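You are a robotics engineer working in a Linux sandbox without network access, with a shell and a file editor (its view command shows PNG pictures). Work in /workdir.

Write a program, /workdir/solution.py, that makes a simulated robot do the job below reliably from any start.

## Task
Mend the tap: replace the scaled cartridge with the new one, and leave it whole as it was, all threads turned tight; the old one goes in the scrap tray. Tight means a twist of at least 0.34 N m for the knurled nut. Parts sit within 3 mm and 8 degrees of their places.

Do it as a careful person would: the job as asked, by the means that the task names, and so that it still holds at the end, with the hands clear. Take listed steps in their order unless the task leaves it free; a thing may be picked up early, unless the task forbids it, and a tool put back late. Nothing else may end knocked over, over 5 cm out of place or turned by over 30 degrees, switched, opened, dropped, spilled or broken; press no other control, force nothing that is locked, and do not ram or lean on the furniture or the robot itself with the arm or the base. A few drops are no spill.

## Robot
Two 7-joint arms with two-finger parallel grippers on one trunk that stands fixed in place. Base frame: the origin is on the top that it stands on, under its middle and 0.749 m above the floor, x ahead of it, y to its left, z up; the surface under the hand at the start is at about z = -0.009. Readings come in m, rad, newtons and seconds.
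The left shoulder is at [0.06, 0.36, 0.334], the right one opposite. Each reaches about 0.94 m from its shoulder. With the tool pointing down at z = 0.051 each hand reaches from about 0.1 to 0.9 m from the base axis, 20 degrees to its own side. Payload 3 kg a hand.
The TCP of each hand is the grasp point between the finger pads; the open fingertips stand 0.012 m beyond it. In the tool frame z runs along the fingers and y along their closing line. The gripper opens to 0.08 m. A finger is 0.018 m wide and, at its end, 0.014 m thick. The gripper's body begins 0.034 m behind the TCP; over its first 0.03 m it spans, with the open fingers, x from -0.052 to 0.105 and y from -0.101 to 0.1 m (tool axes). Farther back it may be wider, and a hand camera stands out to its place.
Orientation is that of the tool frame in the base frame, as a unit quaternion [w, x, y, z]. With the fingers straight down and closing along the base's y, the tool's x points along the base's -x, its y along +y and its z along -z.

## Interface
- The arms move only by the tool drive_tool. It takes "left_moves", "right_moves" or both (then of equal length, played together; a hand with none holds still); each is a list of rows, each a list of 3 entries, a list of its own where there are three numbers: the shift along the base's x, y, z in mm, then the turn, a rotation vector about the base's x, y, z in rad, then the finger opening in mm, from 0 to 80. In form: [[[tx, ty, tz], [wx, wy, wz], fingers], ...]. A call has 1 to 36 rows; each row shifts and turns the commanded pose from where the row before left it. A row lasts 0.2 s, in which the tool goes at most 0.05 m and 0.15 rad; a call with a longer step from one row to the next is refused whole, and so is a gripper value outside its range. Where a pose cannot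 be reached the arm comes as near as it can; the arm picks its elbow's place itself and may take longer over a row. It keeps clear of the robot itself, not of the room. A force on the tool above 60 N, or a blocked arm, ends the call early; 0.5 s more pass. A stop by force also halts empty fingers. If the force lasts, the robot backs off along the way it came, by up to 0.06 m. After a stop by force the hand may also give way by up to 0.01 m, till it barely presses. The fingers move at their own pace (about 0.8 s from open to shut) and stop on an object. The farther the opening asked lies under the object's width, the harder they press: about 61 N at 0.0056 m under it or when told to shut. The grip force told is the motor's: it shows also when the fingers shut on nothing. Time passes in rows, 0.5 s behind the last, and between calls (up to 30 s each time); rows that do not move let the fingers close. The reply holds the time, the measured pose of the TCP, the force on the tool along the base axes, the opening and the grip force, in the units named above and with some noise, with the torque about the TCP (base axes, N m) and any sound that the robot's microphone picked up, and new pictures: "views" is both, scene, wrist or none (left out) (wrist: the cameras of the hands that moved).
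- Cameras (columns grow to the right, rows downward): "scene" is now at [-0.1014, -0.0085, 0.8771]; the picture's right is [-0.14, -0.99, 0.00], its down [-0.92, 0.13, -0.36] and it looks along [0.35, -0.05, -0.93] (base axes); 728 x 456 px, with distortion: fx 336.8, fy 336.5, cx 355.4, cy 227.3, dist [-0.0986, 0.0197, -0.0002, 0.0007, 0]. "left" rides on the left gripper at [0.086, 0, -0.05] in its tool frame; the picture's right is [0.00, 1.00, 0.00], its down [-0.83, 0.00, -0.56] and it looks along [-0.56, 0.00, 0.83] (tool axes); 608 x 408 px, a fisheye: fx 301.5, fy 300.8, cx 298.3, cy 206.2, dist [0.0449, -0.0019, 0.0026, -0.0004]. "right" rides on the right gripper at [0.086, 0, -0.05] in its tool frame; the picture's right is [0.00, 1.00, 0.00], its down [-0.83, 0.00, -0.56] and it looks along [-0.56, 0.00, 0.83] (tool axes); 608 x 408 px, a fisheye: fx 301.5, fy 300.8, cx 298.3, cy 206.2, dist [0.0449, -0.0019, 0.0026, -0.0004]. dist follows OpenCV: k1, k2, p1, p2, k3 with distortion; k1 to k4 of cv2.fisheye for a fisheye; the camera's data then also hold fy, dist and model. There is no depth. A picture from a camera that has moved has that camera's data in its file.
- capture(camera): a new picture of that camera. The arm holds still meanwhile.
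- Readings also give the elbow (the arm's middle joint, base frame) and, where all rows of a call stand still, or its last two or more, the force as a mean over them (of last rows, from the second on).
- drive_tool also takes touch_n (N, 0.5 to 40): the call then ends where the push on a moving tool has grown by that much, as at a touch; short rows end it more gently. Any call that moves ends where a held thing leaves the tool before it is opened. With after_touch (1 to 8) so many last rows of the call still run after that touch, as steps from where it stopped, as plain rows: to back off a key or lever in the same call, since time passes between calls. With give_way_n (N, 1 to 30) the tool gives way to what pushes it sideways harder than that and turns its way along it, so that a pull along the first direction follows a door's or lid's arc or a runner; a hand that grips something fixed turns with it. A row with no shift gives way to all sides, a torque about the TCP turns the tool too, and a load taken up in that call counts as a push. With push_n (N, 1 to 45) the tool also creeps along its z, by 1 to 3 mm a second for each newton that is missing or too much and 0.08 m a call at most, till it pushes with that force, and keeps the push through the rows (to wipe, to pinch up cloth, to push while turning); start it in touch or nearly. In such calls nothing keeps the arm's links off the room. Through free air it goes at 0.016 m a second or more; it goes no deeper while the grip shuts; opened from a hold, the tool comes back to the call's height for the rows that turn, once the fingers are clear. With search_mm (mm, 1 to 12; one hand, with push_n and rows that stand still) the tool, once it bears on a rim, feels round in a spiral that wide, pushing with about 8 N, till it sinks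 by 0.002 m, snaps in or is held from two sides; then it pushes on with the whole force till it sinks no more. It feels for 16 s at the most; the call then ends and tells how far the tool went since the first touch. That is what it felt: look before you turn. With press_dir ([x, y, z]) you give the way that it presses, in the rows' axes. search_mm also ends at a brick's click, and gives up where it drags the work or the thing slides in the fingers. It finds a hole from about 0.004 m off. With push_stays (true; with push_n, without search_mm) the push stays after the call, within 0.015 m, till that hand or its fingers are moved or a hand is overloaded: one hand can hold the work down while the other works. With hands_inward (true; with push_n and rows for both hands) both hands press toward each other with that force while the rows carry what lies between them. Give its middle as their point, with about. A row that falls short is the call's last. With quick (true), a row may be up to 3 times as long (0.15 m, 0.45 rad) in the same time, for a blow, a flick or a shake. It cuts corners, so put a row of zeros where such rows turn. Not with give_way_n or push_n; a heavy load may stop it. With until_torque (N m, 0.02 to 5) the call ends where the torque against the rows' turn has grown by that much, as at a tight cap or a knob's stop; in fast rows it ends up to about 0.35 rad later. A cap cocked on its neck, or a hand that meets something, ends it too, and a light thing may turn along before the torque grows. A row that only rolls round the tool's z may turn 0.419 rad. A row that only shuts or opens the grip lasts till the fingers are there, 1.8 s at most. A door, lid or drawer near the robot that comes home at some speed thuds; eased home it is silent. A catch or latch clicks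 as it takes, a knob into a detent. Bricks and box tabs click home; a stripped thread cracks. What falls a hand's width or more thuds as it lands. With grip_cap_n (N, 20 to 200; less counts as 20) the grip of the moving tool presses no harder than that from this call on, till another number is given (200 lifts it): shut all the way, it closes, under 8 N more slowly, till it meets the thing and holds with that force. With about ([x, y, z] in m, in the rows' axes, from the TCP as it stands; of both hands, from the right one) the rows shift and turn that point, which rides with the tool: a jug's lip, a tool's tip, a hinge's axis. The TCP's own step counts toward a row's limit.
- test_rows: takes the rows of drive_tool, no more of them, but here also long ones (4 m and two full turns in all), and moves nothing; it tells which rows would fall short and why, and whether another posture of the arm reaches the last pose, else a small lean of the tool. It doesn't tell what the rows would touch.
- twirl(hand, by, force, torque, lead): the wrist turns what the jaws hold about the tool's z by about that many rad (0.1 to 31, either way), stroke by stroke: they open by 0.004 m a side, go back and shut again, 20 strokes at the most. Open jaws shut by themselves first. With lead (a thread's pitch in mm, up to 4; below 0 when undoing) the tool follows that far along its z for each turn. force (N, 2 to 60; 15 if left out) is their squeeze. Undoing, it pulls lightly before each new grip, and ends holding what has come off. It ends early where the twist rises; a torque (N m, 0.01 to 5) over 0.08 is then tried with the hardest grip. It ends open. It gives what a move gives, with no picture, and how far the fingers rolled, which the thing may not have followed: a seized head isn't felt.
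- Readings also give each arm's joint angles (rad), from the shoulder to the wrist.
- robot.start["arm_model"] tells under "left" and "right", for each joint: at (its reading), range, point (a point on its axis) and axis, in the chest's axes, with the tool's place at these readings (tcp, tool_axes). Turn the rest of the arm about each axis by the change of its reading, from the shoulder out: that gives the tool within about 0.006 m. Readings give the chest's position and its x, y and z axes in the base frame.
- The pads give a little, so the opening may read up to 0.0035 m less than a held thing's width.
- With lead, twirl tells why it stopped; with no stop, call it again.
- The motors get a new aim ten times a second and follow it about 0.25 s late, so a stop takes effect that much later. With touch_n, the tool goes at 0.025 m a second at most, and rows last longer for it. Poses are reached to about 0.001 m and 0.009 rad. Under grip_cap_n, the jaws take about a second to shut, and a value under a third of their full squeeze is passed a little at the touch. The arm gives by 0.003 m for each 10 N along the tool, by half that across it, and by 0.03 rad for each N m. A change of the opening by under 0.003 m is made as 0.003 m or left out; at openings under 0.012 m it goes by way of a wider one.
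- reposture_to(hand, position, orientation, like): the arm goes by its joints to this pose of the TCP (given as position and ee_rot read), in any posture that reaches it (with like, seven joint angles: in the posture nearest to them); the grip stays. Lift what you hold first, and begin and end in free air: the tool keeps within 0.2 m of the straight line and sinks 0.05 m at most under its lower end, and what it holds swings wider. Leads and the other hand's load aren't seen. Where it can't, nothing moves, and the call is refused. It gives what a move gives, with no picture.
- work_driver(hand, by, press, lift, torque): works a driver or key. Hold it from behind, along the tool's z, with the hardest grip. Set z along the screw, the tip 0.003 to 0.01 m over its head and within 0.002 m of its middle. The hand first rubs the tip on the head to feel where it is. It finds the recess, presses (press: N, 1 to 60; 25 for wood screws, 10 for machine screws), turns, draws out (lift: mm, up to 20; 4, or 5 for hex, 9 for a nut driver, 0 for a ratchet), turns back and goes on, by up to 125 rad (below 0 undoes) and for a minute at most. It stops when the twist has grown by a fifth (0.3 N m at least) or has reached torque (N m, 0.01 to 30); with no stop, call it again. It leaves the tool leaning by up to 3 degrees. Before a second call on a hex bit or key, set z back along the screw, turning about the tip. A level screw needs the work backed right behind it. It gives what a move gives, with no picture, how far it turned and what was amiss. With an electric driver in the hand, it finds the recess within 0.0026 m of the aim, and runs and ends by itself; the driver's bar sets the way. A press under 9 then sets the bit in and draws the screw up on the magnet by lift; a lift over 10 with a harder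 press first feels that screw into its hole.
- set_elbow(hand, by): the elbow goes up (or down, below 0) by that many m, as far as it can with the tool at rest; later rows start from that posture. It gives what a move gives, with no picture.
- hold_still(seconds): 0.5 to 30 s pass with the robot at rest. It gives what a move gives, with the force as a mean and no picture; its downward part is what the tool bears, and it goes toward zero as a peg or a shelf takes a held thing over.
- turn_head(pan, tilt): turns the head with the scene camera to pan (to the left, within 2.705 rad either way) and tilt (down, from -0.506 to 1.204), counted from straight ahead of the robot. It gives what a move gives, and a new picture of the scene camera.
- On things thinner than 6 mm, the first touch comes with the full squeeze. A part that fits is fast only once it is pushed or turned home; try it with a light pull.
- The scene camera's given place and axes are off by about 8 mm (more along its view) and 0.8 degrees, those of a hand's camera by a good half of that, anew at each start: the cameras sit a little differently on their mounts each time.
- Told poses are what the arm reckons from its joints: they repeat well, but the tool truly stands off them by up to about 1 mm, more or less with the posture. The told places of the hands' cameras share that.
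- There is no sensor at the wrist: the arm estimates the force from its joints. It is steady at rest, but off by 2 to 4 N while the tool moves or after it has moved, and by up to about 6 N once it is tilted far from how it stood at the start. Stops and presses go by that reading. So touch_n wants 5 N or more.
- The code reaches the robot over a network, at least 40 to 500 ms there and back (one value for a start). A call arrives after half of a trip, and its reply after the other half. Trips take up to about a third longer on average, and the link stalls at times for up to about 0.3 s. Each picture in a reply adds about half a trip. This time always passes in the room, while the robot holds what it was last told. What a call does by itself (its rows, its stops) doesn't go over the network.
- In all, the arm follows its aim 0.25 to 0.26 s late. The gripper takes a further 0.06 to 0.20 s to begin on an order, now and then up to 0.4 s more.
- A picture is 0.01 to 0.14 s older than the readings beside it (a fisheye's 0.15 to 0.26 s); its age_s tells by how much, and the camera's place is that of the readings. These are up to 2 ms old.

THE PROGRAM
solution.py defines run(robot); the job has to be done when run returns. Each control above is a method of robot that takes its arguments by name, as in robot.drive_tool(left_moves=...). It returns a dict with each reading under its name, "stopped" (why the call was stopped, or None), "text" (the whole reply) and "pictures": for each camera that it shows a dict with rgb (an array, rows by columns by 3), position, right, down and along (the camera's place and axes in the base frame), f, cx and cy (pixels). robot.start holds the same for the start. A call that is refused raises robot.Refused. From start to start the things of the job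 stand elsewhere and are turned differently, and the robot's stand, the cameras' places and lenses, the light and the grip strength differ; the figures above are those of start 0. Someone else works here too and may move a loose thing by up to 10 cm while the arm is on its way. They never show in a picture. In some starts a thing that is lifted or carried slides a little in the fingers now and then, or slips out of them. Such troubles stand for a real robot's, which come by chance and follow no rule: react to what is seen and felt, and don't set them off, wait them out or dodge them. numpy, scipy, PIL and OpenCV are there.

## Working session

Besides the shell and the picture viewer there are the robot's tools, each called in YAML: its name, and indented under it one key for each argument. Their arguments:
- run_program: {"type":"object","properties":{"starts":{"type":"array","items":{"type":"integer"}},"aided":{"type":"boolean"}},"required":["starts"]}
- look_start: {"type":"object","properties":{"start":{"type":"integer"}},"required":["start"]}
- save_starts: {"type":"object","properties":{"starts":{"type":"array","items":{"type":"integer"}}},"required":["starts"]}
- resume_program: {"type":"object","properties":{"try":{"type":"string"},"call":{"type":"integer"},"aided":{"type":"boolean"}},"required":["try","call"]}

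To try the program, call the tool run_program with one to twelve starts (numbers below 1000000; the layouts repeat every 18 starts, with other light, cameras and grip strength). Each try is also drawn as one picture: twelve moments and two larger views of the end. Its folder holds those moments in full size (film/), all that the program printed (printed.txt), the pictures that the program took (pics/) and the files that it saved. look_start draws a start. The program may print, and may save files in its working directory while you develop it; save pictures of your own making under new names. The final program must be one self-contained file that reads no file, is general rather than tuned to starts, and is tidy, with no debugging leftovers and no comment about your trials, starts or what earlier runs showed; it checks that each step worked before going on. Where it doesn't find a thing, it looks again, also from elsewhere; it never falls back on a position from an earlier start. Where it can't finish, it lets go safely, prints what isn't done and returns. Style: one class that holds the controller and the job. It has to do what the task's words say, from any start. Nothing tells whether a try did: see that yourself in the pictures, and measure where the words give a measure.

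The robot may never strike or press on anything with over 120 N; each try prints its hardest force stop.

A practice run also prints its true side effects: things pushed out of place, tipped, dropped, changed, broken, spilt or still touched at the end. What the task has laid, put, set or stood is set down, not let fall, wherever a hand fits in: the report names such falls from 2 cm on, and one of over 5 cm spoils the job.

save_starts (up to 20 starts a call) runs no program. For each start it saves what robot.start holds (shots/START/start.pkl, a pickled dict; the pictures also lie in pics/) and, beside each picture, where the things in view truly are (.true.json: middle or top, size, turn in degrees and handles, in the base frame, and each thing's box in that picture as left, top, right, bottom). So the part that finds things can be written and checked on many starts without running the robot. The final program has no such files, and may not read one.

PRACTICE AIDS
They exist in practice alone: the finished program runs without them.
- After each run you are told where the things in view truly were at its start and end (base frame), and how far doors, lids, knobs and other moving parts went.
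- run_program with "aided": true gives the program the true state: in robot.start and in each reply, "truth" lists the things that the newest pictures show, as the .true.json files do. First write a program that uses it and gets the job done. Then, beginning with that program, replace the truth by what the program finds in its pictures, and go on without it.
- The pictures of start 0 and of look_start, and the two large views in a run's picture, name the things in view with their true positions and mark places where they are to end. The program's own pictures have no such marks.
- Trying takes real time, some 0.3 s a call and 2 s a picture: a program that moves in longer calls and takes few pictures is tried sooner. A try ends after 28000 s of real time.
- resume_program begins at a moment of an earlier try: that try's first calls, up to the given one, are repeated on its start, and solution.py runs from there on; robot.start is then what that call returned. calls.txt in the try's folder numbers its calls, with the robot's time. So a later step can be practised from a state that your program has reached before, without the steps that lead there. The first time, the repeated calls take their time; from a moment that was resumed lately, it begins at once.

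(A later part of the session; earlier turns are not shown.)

View /workdir/pics/a.png

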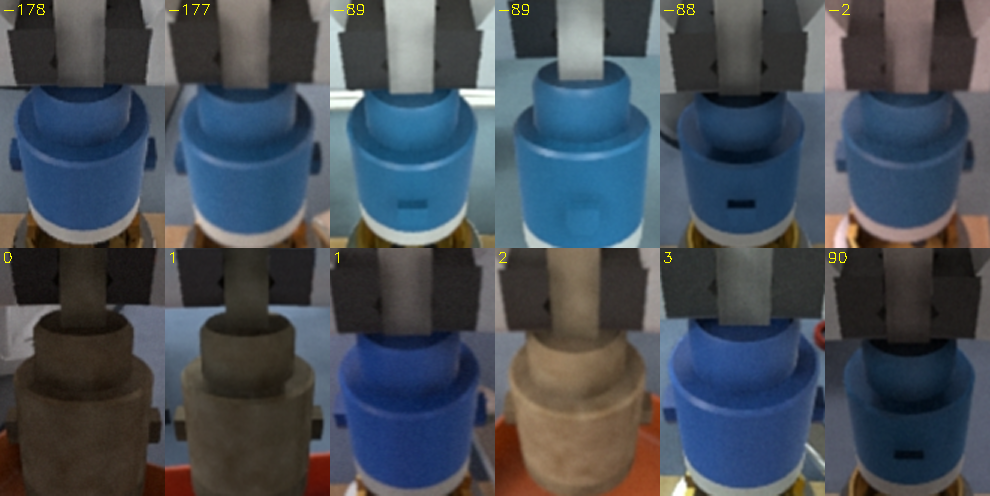

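```bash
cd /workdir && wc -l src/* dev/* && cat mk
```

```text
   211 src/a_geom.py
    87 src/b_things.py
   268 src/c_see.py
    48 src/d_paths.py
   563 src/e_job.py
   274 dev/a_geom.py
    39 dev/ba.py
    33 dev/ba2.py
    29 dev/ba3.pk
    68 dev/ba3.py
    85 dev/base.py
     1 dev/cal012.npy
    21 dev/e1.py
    33 dev/e10.py
    15 dev/e11.py
    23 dev/e12.py
    22 dev/e13.py
    21 dev/e2.py
    20 dev/e3.py
    24 dev/e4.py
    32 dev/e5.py
    32 dev/e6.py
    35 dev/e7.py
    15 dev/e8.py
    37 dev/e9.py
     7 dev/ed.py
    50 dev/lib.py
    25 dev/m1.py
    20 dev/m2.py
    19 dev/m3.py
    27 dev/m4.py
    22 dev/m5.py
    20 dev/m6.py
    54 dev/meas.py
    21 dev/s1.py
    10 dev/s2.py
    21 dev/sheet.py
    16 dev/slides.py
    19 dev/t1.py
    18 dev/t2.py
    67 dev/wrap.py
  2452 total
#!/bin/bash
# mk [final | extra.py]
cd /workdir; cat src/*.py > build/plain.py
if [ "$1" = final ]; then cp build/plain.py solution.py; else cat build/plain.py dev/wrap.py $1 > solution.py; fi
python3 -c "import ast;ast.parse(open('solution.py').read())" && wc -l build/plain.py
```

```bash
cd /workdir && cat src/a_geom.py src/b_things.py
```

```text
"""Mends a mixer tap: takes it apart, changes the cartridge and builds it up again.

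Lengths are in mm and angles in rad. A pose is a 4 x 4 matrix. Shapes are given
at nominal size, with z up from the part's foot; the true size is measured.
"""
import itertools
from types import SimpleNamespace as Record

import cv2
import numpy as np
from scipy.spatial.transform import Rotation

UP = np.array([0.0, 0.0, 1.0])


# ---------------------------------------------------------------- poses

def pose(shift=(0, 0, 0), turn=(0, 0, 0)):
    matrix = np.eye(4)
    matrix[:3, :3] = cv2.Rodrigues(np.array(turn, float))[0]
    matrix[:3, 3] = shift
    return matrix


def inverse(matrix):
    result = np.eye(4)
    result[:3, :3] = matrix[:3, :3].T
    result[:3, 3] = -matrix[:3, 3] @ matrix[:3, :3]
    return result


def apply(matrix, points):
    return np.asarray(points, float) @ matrix[:3, :3].T + matrix[:3, 3]


def shifted(matrix, shift):
    return pose(shift) @ matrix


def raised(matrix, height):
    return shifted(matrix, (0, 0, height))


def turned(matrix, turn, about=None):
    """The pose turned by a rotation vector in base axes, about a point or its own origin."""
    about = matrix[:3, 3] if about is None else np.asarray(about, float)
    return pose(about, turn) @ pose(-about) @ matrix


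def turn_between(first, second):
    return Rotation.from_matrix(second[:3, :3] @ first[:3, :3].T).as_rotvec()


def unit(vectors):
    return vectors / np.maximum(np.linalg.norm(vectors, axis=-1, keepdims=True), 1e-9)


def grid(*axes):
    return np.stack(np.meshgrid(*axes, indexing="ij"), -1)


def wrapped(angle, period=2 * np.pi):
    return (angle + period / 2) % period - period / 2


def yaw_of(matrix):
    return np.arctan2(matrix[1, 0], matrix[0, 0])


def lean_of(matrix):
    return np.arccos(np.clip(matrix[2, 2], -1, 1))


def apart(first, second):
    return np.linalg.norm(first[:3, 3] - second[:3, 3])


def tool_pose(point, heading, pitch=0.0):
    """Fingers down with the camera facing along heading; pitch above 0 lifts the camera's side."""
    return pose(point, (0, 0, heading)) @ pose(turn=(0, np.pi + pitch, 0))


def heading_of(tool):
    return np.arctan2(-tool[0, 1], tool[1, 1])


# ---------------------------------------------------------------- shapes

def cone(z0, z1, r0, r1=None, bore=0.0, lines="side low high", at=(0, 0)):
    """A round solid; lines names those of its edges that show in a picture."""
    return Record(round=True, z0=z0, z1=z1, r0=r0, r1=r0 if r1 is None else r1, bore=bore,
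                  lines=lines, frame=pose((*at, 0)))


def block(x, y, z, lines="side low high", taper=0.0, frame=None):
    """A box over three ranges, whose top may be narrower by taper on each side."""
    low, high = np.array([x, y, z], float).T
    return Record(round=False, low=low, high=high, taper=taper, lines=lines,
                  frame=pose() if frame is None else frame)


def scaled(shape, scale):
    result = []
    for solid in shape:
        lengths = {name: value * scale for name, value in vars(solid).items() if name not in ("round", "lines", "frame")}
        frame = shifted(solid.frame, (scale - 1) * solid.frame[:3, 3])
        result.append(Record(round=solid.round, lines=solid.lines, frame=frame, **lengths))
    return result


def placed(shape, matrix):
    return [Record(**{**vars(solid), "frame": matrix @ solid.frame}) for solid in shape]


def distance(shape, points):
    """About how far the points lie outside of the shape (below 0: inside)."""
    nearest = np.full(points.shape[:-1], np.inf)
    for solid in shape:
        local = apply(inverse(solid.frame), points)
        if solid.round:
            radius, z = np.hypot(local[..., 0], local[..., 1]), local[..., 2]
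            slope = (solid.r1 - solid.r0) / (solid.z1 - solid.z0)
            wall = (radius - solid.r0 - slope * (z - solid.z0)) / np.hypot(1, slope)
            across = np.maximum(radius - max(solid.r0, solid.r1), solid.bore - radius if solid.bore else -np.inf)
            beyond = np.stack([across, np.maximum(solid.z0 - z, z - solid.z1)], -1)
        else:
            wall = -np.inf
            beyond = np.maximum(solid.low - local, local - solid.high)
            if solid.taper:
                share = (local[..., 2:] - solid.low[2]) / (solid.high[2] - solid.low[2])
                beyond[..., :2] += solid.taper * np.clip(share, 0, 1)
        gap = np.linalg.norm(np.maximum(beyond, 0), axis=-1) + np.minimum(beyond.max(-1), 0)
        nearest = np.minimum(nearest, np.maximum(gap, wall))
    return nearest


def segment(start, end, count):
    share = (np.arange(count)[:, None] + 0.75) / (count + 0.5)
    start, end = np.asarray(start, float), np.asarray(end, float)
    return start + share * (end - start), np.tile(unit(end - start), (count, 1))


def circle(radius, z, count):
    angle = (np.arange(count) + 0.5) * 2 * np.pi / count
    cos, sin = np.cos(angle), np.sin(angle)
    return np.c_[radius * cos, radius * sin, np.full(count, z)], np.c_[-sin, cos, np.zeros(count)]


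def corners(solid, count=24):
    """The lower and the upper rim of a solid, in its own frame."""
    if solid.round:
        return circle(solid.r0, solid.z0, count)[0], circle(solid.r1, solid.z1, count)[0]
    (x0, y0, z0), (x1, y1, z1), t = solid.low, solid.high, solid.taper
    return (np.array([[x0, y0, z0], [x1, y0, z0], [x1, y1, z0], [x0, y1, z0]]),
            np.array([[x0 + t, y0 + t, z1], [x1 - t, y0 + t, z1], [x1 - t, y1 - t, z1], [x0 + t, y1 - t, z1]]))


def skin(shape, spacing=9.0):
    """Points spread over the shape's surface."""
    points = []
    for solid in shape:
        if solid.round:
            levels = np.linspace((solid.r0, solid.z0), (solid.r1, solid.z1), 2 + int((solid.z1 - solid.z0) / spacing))
            local = np.concatenate([circle(r, z, 4 + int(6 * r / spacing))[0] for r, z in levels])
        else:
            local = grid(*(np.linspace(a, b, 2 + int((b - a) / spacing)) for a, b in zip(solid.low, solid.high)))
            local = local[((local == solid.low) | (local == solid.high)).any(-1)]
        points.append(apply(solid.frame, local))
    return np.concatenate(points)


def samples_on(length):
    return int(np.clip(length / 2.5, 2, 40))


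def outline(shape, eye):
    """Points on the shape's edges and on its contour as seen from eye, with their tangents."""
    points, tangents = [], []
    for solid in shape:
        lines = []
        if solid.round:
            rims = (("low", solid.r0, solid.z0), ("high", solid.r1, solid.z1),
                    ("under", solid.bore, solid.z0), ("mouth", solid.bore, solid.z1))
            lines += [circle(r, z, 8 + samples_on(6 * r)) for name, r, z in rims if name in solid.lines]
            if "side" in solid.lines:
                x, y, z = apply(inverse(solid.frame), eye)
                slope = (solid.r1 - solid.r0) / (solid.z1 - solid.z0)
                reach = (solid.r0 + slope * (z - solid.z0)) / max(np.hypot(x, y), 1e-6)
                for side in (-1, 1) if abs(reach) < 1 else ():
                    angle = np.arctan2(y, x) + side * np.arccos(reach)
                    way = np.array([np.cos(angle), np.sin(angle)])
                    lines.append(segment([*(solid.r0 * way), solid.z0], [*(solid.r1 * way), solid.z1],
                                         samples_on(solid.z1 - solid.z0)))
        else:
            low, high = corners(solid)
            pairs = {"side": zip(low, high), "low": zip(low, np.roll(low, 1, 0)),
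                     "high": zip(high, np.roll(high, 1, 0))}
            for name in solid.lines.split():
                lines += [segment(a, b, samples_on(np.linalg.norm(b - a))) for a, b in pairs[name]]
        points += [apply(solid.frame, line[0]) for line in lines]
        tangents += [line[1] @ solid.frame[:3, :3].T for line in lines]
    return np.concatenate(points), np.concatenate(tangents)


def hidden(shape, points, eye):
    """Which of the points the shape hides from eye."""
    steps = np.cumsum(np.geomspace(0.9, 14, 48))[:, None]
    rays = points[:, None] + unit(eye - points)[:, None] * steps
    return distance(shape, rays).min(1) < -0.25


# ---------------------------------------------------------------- the things

BOARD = [block((-62.4, 82.1), (-53, 53), (0.5, 18.9)), block((-3, 23), (-75, 75), (0, 4), "")]
BODY = [cone(18.9, 93.2, 25.6, lines="side"), cone(93.2, 105.3, 20.15, bore=17.2, lines=""),
        block((20, 132.1), (-15.6, 15.6), (36, 56.6), "high", frame=pose(turn=(0, -0.185, 0)))]
CARTRIDGE = [cone(0.3, 8.7, 16.55), cone(8.7, 35.7, 16.55, lines="side high"), cone(35.7, 48.4, 11.5, lines="side high"),
             block((-4.92, 4.92), (-4.92, 4.92), (48.9, 74.1), "side low"),
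             block((-4.92, 4.92), (-4.92, 4.92), (74.1, 77.4), "side high", taper=1.4),
             block((-3.35, 3.35), (-19.5, 19.5), (16.3, 23.8))]
NUT = [cone(0, 23.5, 23.27, bore=20.3, lines="side low under"), cone(23.5, 27.15, 23.27, bore=11.9, lines="high mouth")]
RING = [cone(1.4, 7.7, 16.8, bore=11.6, lines="side low high mouth under")]
DOME = [cone(0, 30.7, 25.8, bore=23.8, lines="side low under"), cone(30.7, 35.5, 25.8, 24.6, 22, "side"),
        cone(35.5, 39.8, 24.6, 22.4, 13.1, "side"), cone(39.8, 43, 22.4, 19.5, 13.1, "side"),
        cone(43, 45.6, 19.5, 15.3, 13.1, "side mouth")]
LEVER = [cone(0, 22.5, 21.07, lines="side high"), cone(22.5, 25.5, 21.07, 14.9, lines="side"),
         cone(25.5, 27.5, 14.9, 5, lines=""),
         block((18, 90.3), (-9.7, 9.7), (16.6, 20.8), "low high", frame=pose(turn=(0, -0.128, 0)))]
WHOLE_TAP = BOARD + BODY + placed(DOME, pose(93.1 * UP)) + placed(LEVER, pose(140.6 * UP, (0, 0.03, 0)))
OPEN_TAP = (BOARD + BODY + placed(CARTRIDGE, pose(82.3 * UP)) + placed(NUT, pose(95.4 * UP))
            + placed(RING, pose(122.6 * UP)))
TRAY_RIM = [block((-62.5, 62.5), (-48, 48), (0, 27), "high")]
TRAY = [block((-66, 66), y, (0, 29)) for y in ((-51, -43), (43, 51))]
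TRAY += [block(x, (-51, 51), (0, 29)) for x in ((-66, -57), (57, 66))]
TRAY_SPOTS = [(x, y, 4) for x in (0, 25, -25) for y in (0, 13, -13)]
LEAFLET = [block((-12, 60), (-250, 250), (0, 370), frame=pose(turn=(0, 0.56, 0))),
           block((120, 230), (-250, 250), (0, 200))]
ROBOT = [cone(0, 90, 58), block((-40, 65), (-30, 30), (60, 140)), *placed([cone(0, 500, 40)], pose(turn=(0, -0.1, 0))),
         block((-100, 150), (250, 470), (0, 15)), cone(0, 400, 85, at=(60, 360)),
         block((-100, 150), (-470, -250), (0, 15)), cone(0, 400, 85, at=(60, -360))]

STEM_TOP = 159.7
THREAD_PITCH = 1.5
THREAD_LENGTH = 5.0

SHOULDER = np.array([60.0, -360.0, 334.0])
CAMERA_MOUNT = pose((86.2, 0.25, -50.65), (0, -0.5977, 0)) @ pose(turn=(0, 0, np.pi / 2))
FINGERTIP = 12.0
PALM = 34.5
HAND = [block((-31, 31), (-101, 101), (-100, -PALM)), block((31, 105), (-17, 17), (-90, -PALM)),
        block((-52, -31), (-25, 25), (-90, -PALM)), cone(-270, -100, 55)]


def fingers(opening):
    half = opening / 2
    one = [block((-9, 9), (half, half + 14), (-6, FINGERTIP)), block((-10, 10), (half + 8, half + 21), (-15, -6)),
           block((-11, 11), (half + 12, half + 30), (-PALM, -15))]
    return one + placed(one, pose(turn=(0, 0, np.pi)))


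def pad_edges(opening):
    """The edges of the dark finger pads that stand out in every picture of the hand's camera."""
    lines = (segment((9, 9, -4), (9, 9, 7), 8), segment((9, 2, 9.3), (9, 7, 9.3), 4),
             segment((-9, 2, -5.25), (-9, 6, -5.25), 4))
    points, tangents = (np.concatenate(column) for column in zip(*lines))
    points[:, 1] += opening / 2
    return np.r_[points, points * [1, -1, 1]], np.r_[tangents, tangents * [1, -1, 1]]


def parts_at(scale):
    """The loose parts at their true size.

    seat is the height of a part's foot in the tap, height that of the grip over
    its foot. period is the turn after which it looks the same (0: any turn),
    spins are the hand's headings on it, twists the turns to try when it is fitted.
    """
    def part(name, shape, seat, width, height, colour, squeeze=200, push=10, period=0, spins=range(0, 360, 20),
             seatings=(0,), twists=(0,)):
        return Record(name=name, shape=scaled(shape, scale), seat=seat * scale, width=width * scale, height=height,
                      colour=colour, squeeze=squeeze, push=push, period=np.radians(period), spins=np.radians(spins),
                      seatings=seatings, twists=itertools.cycle(np.radians(twists)), pose=None, where="tap")

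    def under_palm(seat):
        return (STEM_TOP - seat) * scale - PALM + 1.2

    def cartridge(name, colour):
        return part(name, CARTRIDGE, 82.3, 9.7, 48.5 * scale + FINGERTIP + 2.5, colour, period=180,
                    spins=(0, 90, 180, 270), seatings=(0, 180), twists=(0, 6, -6, 90))

    return (part("lever", LEVER, 140.6, 42.1, 15.5 * scale, (0.1, 0.25), push=12, period=360,
                 spins=(180, 150, 210, 0, 30, 330), twists=(-2, 3, -7)),
            part("dome cover", DOME, 93.1, 51.6, under_palm(93.1), (0.1, 0.25), squeeze=20, push=16),
            part("stop ring", RING, 122.6, 32.8, FINGERTIP + 1.3, (0.7, 0.9), squeeze=20, push=8),
            part("knurled nut", NUT, 95.4, 46.5, under_palm(95.4 + THREAD_LENGTH), (0.35, 0.9), push=8,
                 seatings=range(0, 360, 20)),
            cartridge("old cartridge", (0.2, 0.5)), cartridge("new cartridge", (-0.3, -0.5)))
```

```bash
cd /workdir && cat src/c_see.py
```

```text
# ---------------------------------------------------------------- pictures

MAP_STEP = 4.0
MAP = grid(np.arange(-20, 760, MAP_STEP), np.arange(-600, 600, MAP_STEP), [0.0])[:, :, 0]


def told_camera(picture):
    axes = np.stack([picture["right"], picture["down"], picture["along"]], 1)
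    return pose(1000 * np.array(picture["position"]), Rotation.from_matrix(axes).as_rotvec())


def view_of(picture):
    """A picture as brightness, redness and blueness, on log scales so that shade leaves the last two alone."""
    smooth = cv2.GaussianBlur(np.asarray(picture["rgb"], np.float32), (0, 0), 0.7)
    red, green, blue = np.moveaxis(np.log(smooth + 25), -1, 0)
    usable = np.zeros(red.shape, np.float32)
    usable[4:-4, 4:-4] = 1
    if picture["model"] == "fisheye":
        rows, columns = np.indices(red.shape)
        usable *= np.hypot(columns - picture["cx"], rows - picture["cy"]) < 1.08 * picture["f"]
    return Record(lens=picture, camera=told_camera(picture), usable=usable, edge_maps=None,
                  tones=np.dstack([(red + green + blue) / 3, red - green, blue - green]))


def project(view, points):
    """Pixels of points that are given in the camera's frame."""
    lens = view.lens
    x, y, z = np.moveaxis(points, -1, 0)
    k = lens["dist"]
    if lens["model"] == "fisheye":
        radius = np.maximum(np.hypot(x, y), 1e-9)
        angle = np.arctan2(radius, z)
        gain = angle * np.polyval([*k[::-1], 1], np.minimum(angle, 1.5) ** 2) / radius
        u, v = x * gain, y * gain
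    else:
        x, y = x / np.maximum(z, 1), y / np.maximum(z, 1)
        square = x * x + y * y
        gain = np.polyval([k[4], k[1], k[0], 1], square)
        u = x * gain + 2 * k[2] * x * y + k[3] * (square + 2 * x * x)
        v = y * gain + 2 * k[3] * x * y + k[2] * (square + 2 * y * y)
    return np.stack([lens["f"] * u + lens["cx"], lens["fy"] * v + lens["cy"]], -1)


def pixels_of(view, points):
    return project(view, apply(inverse(view.camera), points))


def sample(image, pixels):
    flat = pixels.reshape(len(pixels), -1, 2).astype(np.float32)
    values = cv2.remap(image, flat, None, cv2.INTER_LINEAR, borderMode=cv2.BORDER_REPLICATE)
    return values.reshape(pixels.shape[:-1] + image.shape[2:])


def silhouette(view, shape, border):
    """The pixels that a shape in the base frame covers, with a border round them."""
    mask = np.zeros(view.usable.shape, np.uint8)
    for solid in shape:
        points = apply(inverse(view.camera), skin([solid], 25))
        points = points[points[:, 2] > 0]
        if len(points):
            cv2.fillConvexPoly(mask, cv2.convexHull(np.clip(project(view, points), -3000, 3000).astype(np.int32)), 1)
    return cv2.dilate(mask, np.ones((2 * border + 1,) * 2, np.uint8)) > 0


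def table_map(view, height):
    """The picture laid out on a level plane, with its colours told against that of the table."""
    pixels = pixels_of(view, MAP + height * UP)
    tones, seen = sample(view.tones, pixels), sample(view.usable, pixels) > 0.9
    middle = seen & (MAP[..., 0] > 60) & (MAP[..., 0] < 620) & (np.abs(MAP[..., 1]) < 450)
    known = tones[middle if middle.any() else ...].reshape(-1, 3)
    order = np.argsort(known[:, 1] - known[:, 2])
    light, red, blue = np.moveaxis(tones - np.median(known[order[:len(order) // 2]], 0), -1, 0)
    warmth = red - blue
    bare = seen & (np.abs(cv2.blur(warmth, (3, 3))) < 0.13) & (np.abs(light) < 0.5)
    return Record(seen=seen, bare=bare, light=light, red=red * seen, warmth=warmth * seen)


def best_stamp(patches, yaws):
    """Where on the table map the masks best fill their rectangles: (mask, x range, y range, weight) each."""
    size = int(max(np.hypot(np.abs(x).max(), np.abs(y).max()) for _, x, y, _ in patches) / MAP_STEP) + 1
    offsets = MAP_STEP * grid(np.arange(-size, size + 1), np.arange(-size, size + 1), [0])[:, :, 0]
    found = []
    for yaw in yaws:
        u, v, _ = np.moveaxis(apply(pose(turn=(0, 0, -yaw)), offsets), -1, 0)
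        score = 0
        for mask, x, y, weight in patches:
            kernel = ((u > x[0]) & (u < x[1]) & (v > y[0]) & (v < y[1])).astype(np.float32)
            score += weight * cv2.filter2D(mask.astype(np.float32), -1, kernel / kernel.sum(),
                                           borderType=cv2.BORDER_CONSTANT)
        found.append((score.max(), pose(MAP.reshape(-1, 3)[score.argmax()], (0, 0, yaw))))
    return max(found, key=lambda entry: entry[0])


def find_rectangle(mask, bare, half_length, half_width):
    """The pose of a rectangle of the mask with bare table round it, or None."""
    x, y = np.array([-half_length, half_length]), np.array([-half_width, half_width])
    outer = [-20, 20]
    score, place = best_stamp([(mask * 1.0 - 0.6 * bare, x, y, 1), (bare * 1.0 - 0.5 * mask, x + outer, y + outer, 1)],
                              np.radians(np.arange(0, 180, 3)))
    return place if score > 0.4 else None


def find_board(table):
    return find_rectangle((table.warmth > 0.36) & (table.red < 0.44), table.bare, 75, 55)


def find_tray(table):
    return find_rectangle(table.red > 0.44, table.bare, 63, 48)


def find_leaflet(table):
    """The middle of the leaflet's lower edge, with x toward its back, or None."""
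    paper = (table.warmth > 0.11) & (table.light > -0.15)
    score, place = best_stamp([(paper, (0, 60), (-215, 215), 1), (table.bare, (-30, 0), (-215, 215), 1),
                               (table.bare, (0, 40), (215, 290), 0.2), (table.bare, (0, 40), (-290, -215), 0.2)],
                              np.radians(np.arange(-50, 51, 2)))
    return place if score > 1.5 else None


def visible_edges(view, shape, place, covers=()):
    """Points and tangents, in the shape's frame, of those edges that the camera can see."""
    points, tangents = outline(shape, apply(inverse(place), view.camera[:3, 3]))
    there = apply(place, points)
    seen = sample(view.usable, pixels_of(view, there)) > 0.9
    seen[seen] = ~hidden(placed(shape, place) + list(covers), there[seen], view.camera[:3, 3])
    return points[seen], tangents[seen]


def traced(view, points, tangents):
    """Pixels and picture normals of edge points that are given in the camera's frame."""
    pixels = project(view, points)
    along = unit(project(view, points + 0.1 * tangents) - pixels)
    return pixels, along[:, ::-1] * [1, -1]


def edge_maps(view):
    """For twelve directions: how clearly an edge with that normal runs by each pixel."""
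    if view.edge_maps is None:
        tones = view.tones * np.float32([1, 1.5, 1.5])
        du, dv = cv2.Sobel(tones, -1, 1, 0) / 4, cv2.Sobel(tones, -1, 0, 1) / 4
        uu, uv, vv = (cv2.blur((a * b).sum(-1), (3, 3)) for a, b in ((du, du), (du, dv), (dv, dv)))
        faint = 0.04 ** 2 + 2 * np.percentile(uu + vv, 30)
        view.edge_maps = np.array([
            np.maximum(((uu - vv) * np.cos(angle) + 2 * uv * np.sin(angle)) / (uu + vv + faint), 0) ** 2 * view.usable
            for angle in np.arange(12) * np.pi / 6], np.float32)
    return view.edge_maps


def match(view, shape, places, ways, covers=()):
    """The best of the poses, each tried with shifts of up to the given vectors either way, and its score."""
    maps, best = edge_maps(view), (0.0, places[0])
    step = 2.5 * apart(view.camera, places[0]) / view.lens["f"]
    shares = grid(*(np.linspace(-1, 1, 2 * int(np.linalg.norm(way) / step) + 3) for way in ways))
    shifts = shares.reshape(-1, len(ways)) @ np.array(ways, float)
    for place in places:
        points, tangents = visible_edges(view, shape, place, covers)
        if len(points) < 20:
            continue
        matrix = inverse(view.camera) @ place
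        pixels, normals = traced(view, apply(matrix, points), tangents @ matrix[:3, :3].T)
        layer = np.rint(np.arctan2(normals[:, 1], normals[:, 0]) * 12 / np.pi).astype(int) % 12
        slopes = pixels_of(view, apply(place, points) + np.eye(3)[:, None]) - pixels
        moved = np.rint(pixels + np.tensordot(shifts, slopes, 1)).astype(int)
        columns, rows = np.moveaxis(np.clip(moved, 0, np.array(maps.shape[:0:-1]) - 1), -1, 0)
        scores = maps[layer, rows, columns].sum(1) / (len(points) + 15)
        if scores.max() > best[0]:
            best = scores.max(), shifted(place, shifts[scores.argmax()])
    return best


def nearest_edges(view, pixels, normals, reach):
    """For each pixel: how far along its normal the likeliest edge lies, and how clear it is."""
    offsets = np.arange(-reach - 1.5, reach + 1.6, 0.5)
    along = np.array([-1.5, 0, 1.5])[:, None] * (normals[:, ::-1] * [1, -1])[:, None, None]
    tones = sample(view.tones, pixels[:, None, None] + offsets[:, None, None] * normals[:, None, None] + along).mean(2)
    strength = np.linalg.norm((tones[:, 4:] - tones[:, :-4]) * [1, 1.5, 1.5], axis=-1)
    before, middle, after = strength[:, :-2], strength[:, 1:-1], strength[:, 2:]
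    merit = np.sqrt(middle) * np.exp(-0.5 * (offsets[3:-3] / (0.8 * reach)) ** 2)
    merit *= (middle >= before) & (middle > after)
    best = np.arange(len(pixels)), merit.argmax(1)
    a, b, c = before[best], middle[best], after[best]
    fine = np.clip(0.25 * (c - a) / np.maximum(2 * b - a - c, 1e-9), -0.25, 0.25)
    return offsets[3:-3][best[1]] + fine, (merit[best] > 0) * b ** 2 / (b ** 2 + 0.07 ** 2)


def fit_edges(edges, spread, reaches):
    """Finds the parameters that lay model edges on those of the pictures.

    edges(parameters) gives (view, points, tangents, placing) entries, where
    placing(parameters) is the matrix from the points' frame to the camera's.
    spread tells how far from 0 each parameter is likely to be. Also gives the
    share of the points that found an edge.
    """
    spread = np.asarray(spread, float)
    x, support = np.zeros(len(spread)), []
    for reach in reaches:
        entries = [entry for entry in edges(x * spread) if len(entry[1])]
        for _ in range(3):
            normal, pull, support = np.eye(len(x)), -x, [0] * 10
            for view, points, tangents, placing in entries:
                matrix = placing(x * spread)
                pixels, normals = traced(view, apply(matrix, points), tangents @ matrix[:3, :3].T)
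                miss, clear = nearest_edges(view, pixels, normals, reach)
                nudged = np.array([apply(placing((x + step) * spread), points) for step in 1e-3 * np.eye(len(x))])
                slopes = ((project(view, nudged) - pixels) * normals).sum(-1) / 1e-3
                weights = clear / (1 + (miss / (0.35 * reach)) ** 2)
                normal = normal + (slopes * weights) @ slopes.T
                pull = pull + (slopes * weights) @ miss
                support.extend(clear * (np.abs(miss) < 1))
            x = x + np.linalg.solve(normal, pull)
    return x * spread, np.mean(support)


def fit_pose(views, shape, start, spread, covers=(), frame=None, reaches=(4, 2.5, 2)):
    """Refines a pose by shifts along and turns about the axes of frame; gives it with its support."""
    frame = pose(start[:3, 3]) if frame is None else frame

    def place(x):
        return frame @ pose(x[:3], x[3:]) @ inverse(frame) @ start

    def edges(x):
        return [(view, *visible_edges(view, shape, place(x), covers),
                 lambda x, view=view: inverse(view.camera) @ place(x)) for view in views]

    change, support = fit_edges(edges, spread, reaches)
    return place(change), support


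def find_mount(view, opening):
    """The hand camera's mount, roughly: where it must sit to show the dark finger pads as it does."""
    shifts = grid(*[np.arange(-18, 18.1, 1.2)] * 3).reshape(-1, 1, 3)

    def brightness(*patches):
        points = np.concatenate([grid(*patch).reshape(-1, 3) for patch in patches]) + [0, opening / 2, 0]
        points = np.r_[points, points * [1, -1, 1]]
        return sample(view.tones[..., 0], project(view, apply(inverse(CAMERA_MOUNT), points - shifts)))

    pads = brightness(([9], [2, 7.5], [-3, 2, 8]), ([-8, 0], [2, 5], [-4.5]), ([-4], [0.5], [-2, 4]))
    around = brightness(([9], [10.5, 12], [-2, 2, 7]), ([9], [2, 7], [11]), ([-10], [2, 5], [-6.5]), ([-7], [-2], [-2, 4]))
    contrast = np.minimum(around - pads.mean(1, keepdims=True), 0.5).mean(1) - pads.std(1)
    return shifted(CAMERA_MOUNT, shifts[contrast.argmax(), 0])


def calibrate(sightings, mount, site, scale, reaches):
    """Finds the hand camera's mount and the tap's place and size together.

    sightings pairs each view with the shape, in the tap's frame, that it shows.
    """
    def mounted(x):
        return mount @ pose(x[:3], x[3:6])

    def sited(x):
        return site @ pose(x[6:9], (0, 0, x[9]))

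    def edges(x):
        entries = []
        for view, shape in sightings:
            view.camera = view.tool @ mounted(x)
            entries.append((view, *pad_edges(view.opening), lambda x: inverse(mounted(x))))
            entries.append((view, *visible_edges(view, scaled(shape, scale), sited(x)),
                            lambda x, view=view: inverse(view.tool @ mounted(x)) @ sited(x)
                            @ np.diag([1 + x[10]] * 3 + [1])))
        return entries

    change, support = fit_edges(edges, [2, 2, 2, 0.008, 0.008, 0.008, 5, 5, 5, 0.03, 0.03], reaches)
    return mounted(change), sited(change), scale * (1 + change[10]), support
```

```bash
cd /workdir && cat src/d_paths.py dev/wrap.py dev/lib.py
```

```text
# ---------------------------------------------------------------- paths

def wrist_of(tool):
    """Where the right arm's wrist joint stands at this pose of the tool."""
    axis = tool[:3, 2]
    flange = tool[:3, 3] - 207 * axis
    inward = (SHOULDER - flange) * [1, 1, 0]
    return flange + 88 * unit(inward - axis * (inward @ axis))


def easy_heading(point):
    """The heading at which the right wrist is in the middle of its range."""
    return np.arctan2(point[1] - SHOULDER[1], point[0] - SHOULDER[0]) + np.pi / 4


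def roll_of(tool):
    return wrapped(heading_of(tool) - easy_heading(wrist_of(tool)))


def within_reach(tool):
    return 190 < np.linalg.norm(wrist_of(tool) - SHOULDER) < 725 and abs(roll_of(tool)) < 2.7 and tool[2, 2] < -0.45


def line(start, end, step=35.0):
    """The poses of a straight move; the heading goes round the way that the wrist allows."""
    first, last = (easy_heading(wrist_of(tool)) + roll_of(tool) for tool in (start, end))
    level = turned(start, -first * UP)
    lean, shift = turn_between(level, turned(end, -last * UP)), end[:3, 3] - start[:3, 3]
    count = 1 + int(max(np.linalg.norm(shift) / step, (np.linalg.norm(lean) + abs(last - first)) / 0.145))
    return [shifted(turned(turned(level, share * lean), (first + share * (last - first)) * UP), share * shift)
            for share in np.linspace(0, 1, count + 1)]


def path_through(poses):
    return [each for start, end in zip(poses, poses[1:]) if not np.allclose(start, end) for each in line(start, end)]


def rows_of(path, opening):
    return [[(end[:3, 3] - start[:3, 3]).tolist(), turn_between(start, end).tolist(), float(opening)]
            for start, end in zip(path, path[1:])]


def screw_rows(angle, rise, opening, step=0.4):
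    """Rows that turn the tool about the vertical while it rises."""
    count = 1 + int(abs(angle) / step)
    return [[[0, 0, float(rise / count)], [0, 0, float(angle / count)], float(opening)]] * count




# ================= development logging (not part of the final program)
import pickle as _pk, time as _tm, traceback as _tb, sys as _sys
np.set_printoptions(precision=2, suppress=True, linewidth=200)
_S = Record(n=0, job=None, truth={}, fits=[], hook=None)
_print, _log = print, open('log.txt', 'w')
def print(*a):
    _print(*a, file=_log); _log.flush()
    if str(a[0]).startswith(('Giving', 'Not done', 'cpu')): _print(' '.join(map(str, a))[:110])
def _p6(T): return np.r_[T[:3, 3], np.degrees([yaw_of(T), lean_of(T)])].round(1).tolist()
class _Spy:
    def __init__(s, r): s._r = r; s.start = r.start; s.Refused = r.Refused
    def __getattr__(s, name):
        f = getattr(s._r, name)
        def call(**kw):
            r = f(**kw)
            who = '>'.join(x.name for x in _tb.extract_stack() if hasattr(TapMender, x.name) and x.name not in ('work', 'drive', 'bring'))
            extra = [l[:150] for l in r['text'].split('\n') if l and not l.startswith(('left_', 'right_', 'chest', 'head', 'clock', 'truth', 'left joints', 'right joints', 'stops so far', 'picture', 'right:', 'scene:'))]
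            extra = [e.split('; the commanded')[0].replace('(right hand)', '') for e in extra]
            if name == 'test_rows':
                if 'every row' not in r['text']: print('   test', who, extra)
            elif 'right_position' in r:
                w, x, y, z = r['right_ee_rot']; T = pose(1000 * np.array(r['right_position']), Rotation.from_quat([x, y, z, w]).as_rotvec())
                print('%6.1f %s %s h%.1f l%.1f F%s Tz%.2f w%.1f %s' % (r['clock'], who, T[:3, 3].round(1).tolist(), np.degrees(heading_of(T)), 180 - np.degrees(lean_of(T)), r['right_force'], r['right_wrist_torque'][2], 1000 * r['right_gripper_width'], (extra or '') if 'travel' not in who else (r['right_joint angles'], extra)))
            if r.get('truth'): _S.truth = {t['name']: t for t in r['truth'] if isinstance(t, dict)}
            _sys.stdout.flush()
            return r
        return call
_view_of, _fit_pose, _match, _calibrate, _look = view_of, fit_pose, match, calibrate, TapMender.look
def view_of(p):
    v = _view_of(p); v.n = _S.n; _S.n += 1
    if p['model'] != 'fisheye': _dump(v)
    return v
def _dump(v):
    j = _S.job
    st = {k: getattr(j, k) for k in ('mount', 'site', 'scale', 'tray', 'leaflet', 'in_hand', 'room')}
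    st['parts'] = [(p.pose, p.where) for p in j.parts]
    who = [x.name for x in _tb.extract_stack() if hasattr(TapMender, x.name)]
    _pk.dump(dict(pic=v.lens, tool=getattr(v, 'tool', None), opening=getattr(v, 'opening', None), state=st, truth=_S.truth, who=who, part=getattr(_S, 'part', None)), open('v%03d.pkl' % v.n, 'wb'))
def _look2(s): v = _look(s); _dump(v); return v
TapMender.look = _look2
_NAMES = {'lever': 'tap lever', 'stop ring': 'scald stop ring', 'old cartridge': 'scaled cartridge'}
def _name(shape): return next((p.name for p in _S.job.parts if p.shape is shape), '?')
def match(view, shape, *a, **k):
    r = _match(view, shape, *a, **k); print('   match v%d %s %.2f %s' % (view.n, _name(shape), r[0], _p6(r[1]))); return r
def fit_pose(views, shape, start, spread, covers=(), **k):
    r = _fit_pose(views, shape, start, spread, covers, **k); n = _name(shape); t = _S.truth.get(_NAMES.get(n, n))
    print('   fit v%d %s %.2f %s' % (views[0].n, n, r[1], _p6(r[0])), ('TRUE', t['centre'], t['foot_top_z'][0], t['yaw'], t['tilt']) if t else '')
    _S.fits.append((views[0].n, n, shape, r[0], r[1], views[0].camera)); _pk.dump(_S.fits, open('fits.pkl', 'wb')); return r
def calibrate(*a):
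    r = _calibrate(*a); d = inverse(CAMERA_MOUNT) @ r[0]
    print('   CAL mount', r[0][:3, 3] - CAMERA_MOUNT[:3, 3], np.degrees(turn_between(pose(), d)), 'site', np.r_[r[1][:3, 3], np.degrees(yaw_of(r[1]))], 'scale %.4f support %.2f' % r[2:]); return r
_cg, _bring = TapMender.check_grip, TapMender.bring
def _cg2(s):
    a = s.in_hand; r = _cg(s); b = s.in_hand
    print('   GRIP %s moved %s turned %s' % (s.held.name, (b @ inverse(a))[:3, 3], np.degrees(turn_between(a, b)))); return r
TapMender.check_grip = _cg2
_pick = TapMender.pick
def _pick2(s, *a): _pick(s, *a); s.look()
TapMender.pick = _pick2
def _bring2(s, part, goal): _S.part = part.name; return _bring(s, part, goal)
TapMender.bring = _bring2
def run(robot):
    t = _tm.process_time(); _S.job = TapMender(_Spy(robot))
    (_S.hook or TapMender.work)(_S.job)
    print('cpu %.0f s, pictures %d' % (_tm.process_time() - t, _S.n))
import sys,glob,pickle,json,time,os
exec(compile(''.join(open(f).read() for f in sorted(glob.glob('/workdir/src/*.py'))),'/workdir/build/plain.py','exec'))
np.set_printoptions(precision=2,suppress=True,linewidth=190)
def sheet(ims,out,cols=4):
    ims=list(ims)
    while len(ims)%cols: ims.append(ims[0]*0)
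    cv2.imwrite(out,np.vstack([np.hstack(ims[i:i+cols]) for i in range(0,len(ims),cols)])[...,::-1])
def overlay(v,shape,T,covers=(),size=320,pad=14,text=''):
    P=visible_edges(v,shape,T,covers)[0]; p=pixels_of(v,apply(T,P)) if len(P) else np.array([[0,0],[608,408.]])
    c=(p.min(0)+p.max(0))/2; k=size/((p.max(0)-p.min(0)).max()+2*pad); k=-k if v.lens['model']=='fisheye' else k
    A=np.array([[k,0,size/2-k*c[0]],[0,k,size/2-k*c[1]]]); im=cv2.warpAffine(np.asarray(v.lens['rgb']),A,(size,size),flags=cv2.INTER_CUBIC)
    for q in p@A[:,:2].T+A[:,2]: cv2.circle(im,(int(q[0]*16),int(q[1]*16)),12,(0,255,0),-1,cv2.LINE_AA,4)
    cv2.putText(im,text,(2,12),0,0.42,(255,255,0),1,cv2.LINE_AA)
    return im
def P6(T): return np.r_[T[:3,3],np.degrees([yaw_of(T),lean_of(T)])]
def load(f):
    d=pickle.load(open(f,'rb')); v=view_of(d['pic']); v.d=d; v.f=f; v.who=d['who']; v.truth=d['truth']; v.state=d['state']; v.part=d['part']
    if d['tool'] is not None:
        v.tool,v.opening=d['tool'],d['opening']; v.camera=v.tool@d['state']['mount']
        v.usable[silhouette(v,placed(fingers(v.opening),v.tool),2)]=0
    return v
def who(f): return pickle.load(open(f,'rb'))['who']
def files(run): return sorted(glob.glob(f'/workdir/runs/{run}/v*.pkl'))
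def last_state(run): return pickle.load(open(files(run)[-1],'rb'))['state']
def draw(v,items,k=1.0):
    im=cv2.resize(np.asarray(v.lens['rgb']),None,fx=k,fy=k,interpolation=cv2.INTER_CUBIC)
    for P,col in items:
        if len(P):
            for q in (pixels_of(v,P)+0.5)*k-0.5: cv2.circle(im,(int(q[0]*16),int(q[1]*16)),12,col,-1,cv2.LINE_AA,4)
    return np.ascontiguousarray(im[::-1,::-1]) if v.lens['model']=='fisheye' else im
NAMES={'lever': 'tap lever', 'stop ring': 'scald stop ring', 'old cartridge': 'scaled cartridge'}
ORDER=['lever','dome cover','stop ring','knurled nut','old cartridge','new cartridge']
GOOD=['018_start1','018_start2']+[f'019_start{s}' for s in (0,3,4,6,7,8,17)]
def index(runs):
    out=[]
    for run in runs:
        c=f'/workdir/runs/{run}/index.pk'
        if not os.path.exists(c):
            L=[]
            for f in files(run):
                d=pickle.load(open(f,'rb')); d.pop('pic'); d['state'].pop('room',0); L.append(dict(d,f=f,run=run))
            pickle.dump(L,open(c,'wb'))
        out+=pickle.load(open(c,'rb'))
    return out
def part_of(name,scale): return parts_at(scale)[ORDER.index(name)]
def true_pose(truth,name,scale):
    t=truth.get(NAMES.get(name,name))
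    if not t: return None
    c=np.array(t['centre'])*1000; off={'lever':(34,0,17),'dome cover':(0,0,22.5),'stop ring':(0,0,4.25),'knurled nut':(0,0,13.6)}.get(name,(0,0,38.7))
    return pose(c,(0,0,np.radians(t['yaw'])))@pose(turn=(0,np.radians(t['tilt'])*(name=='lever'),0))@pose(-np.array(off)*scale)
```

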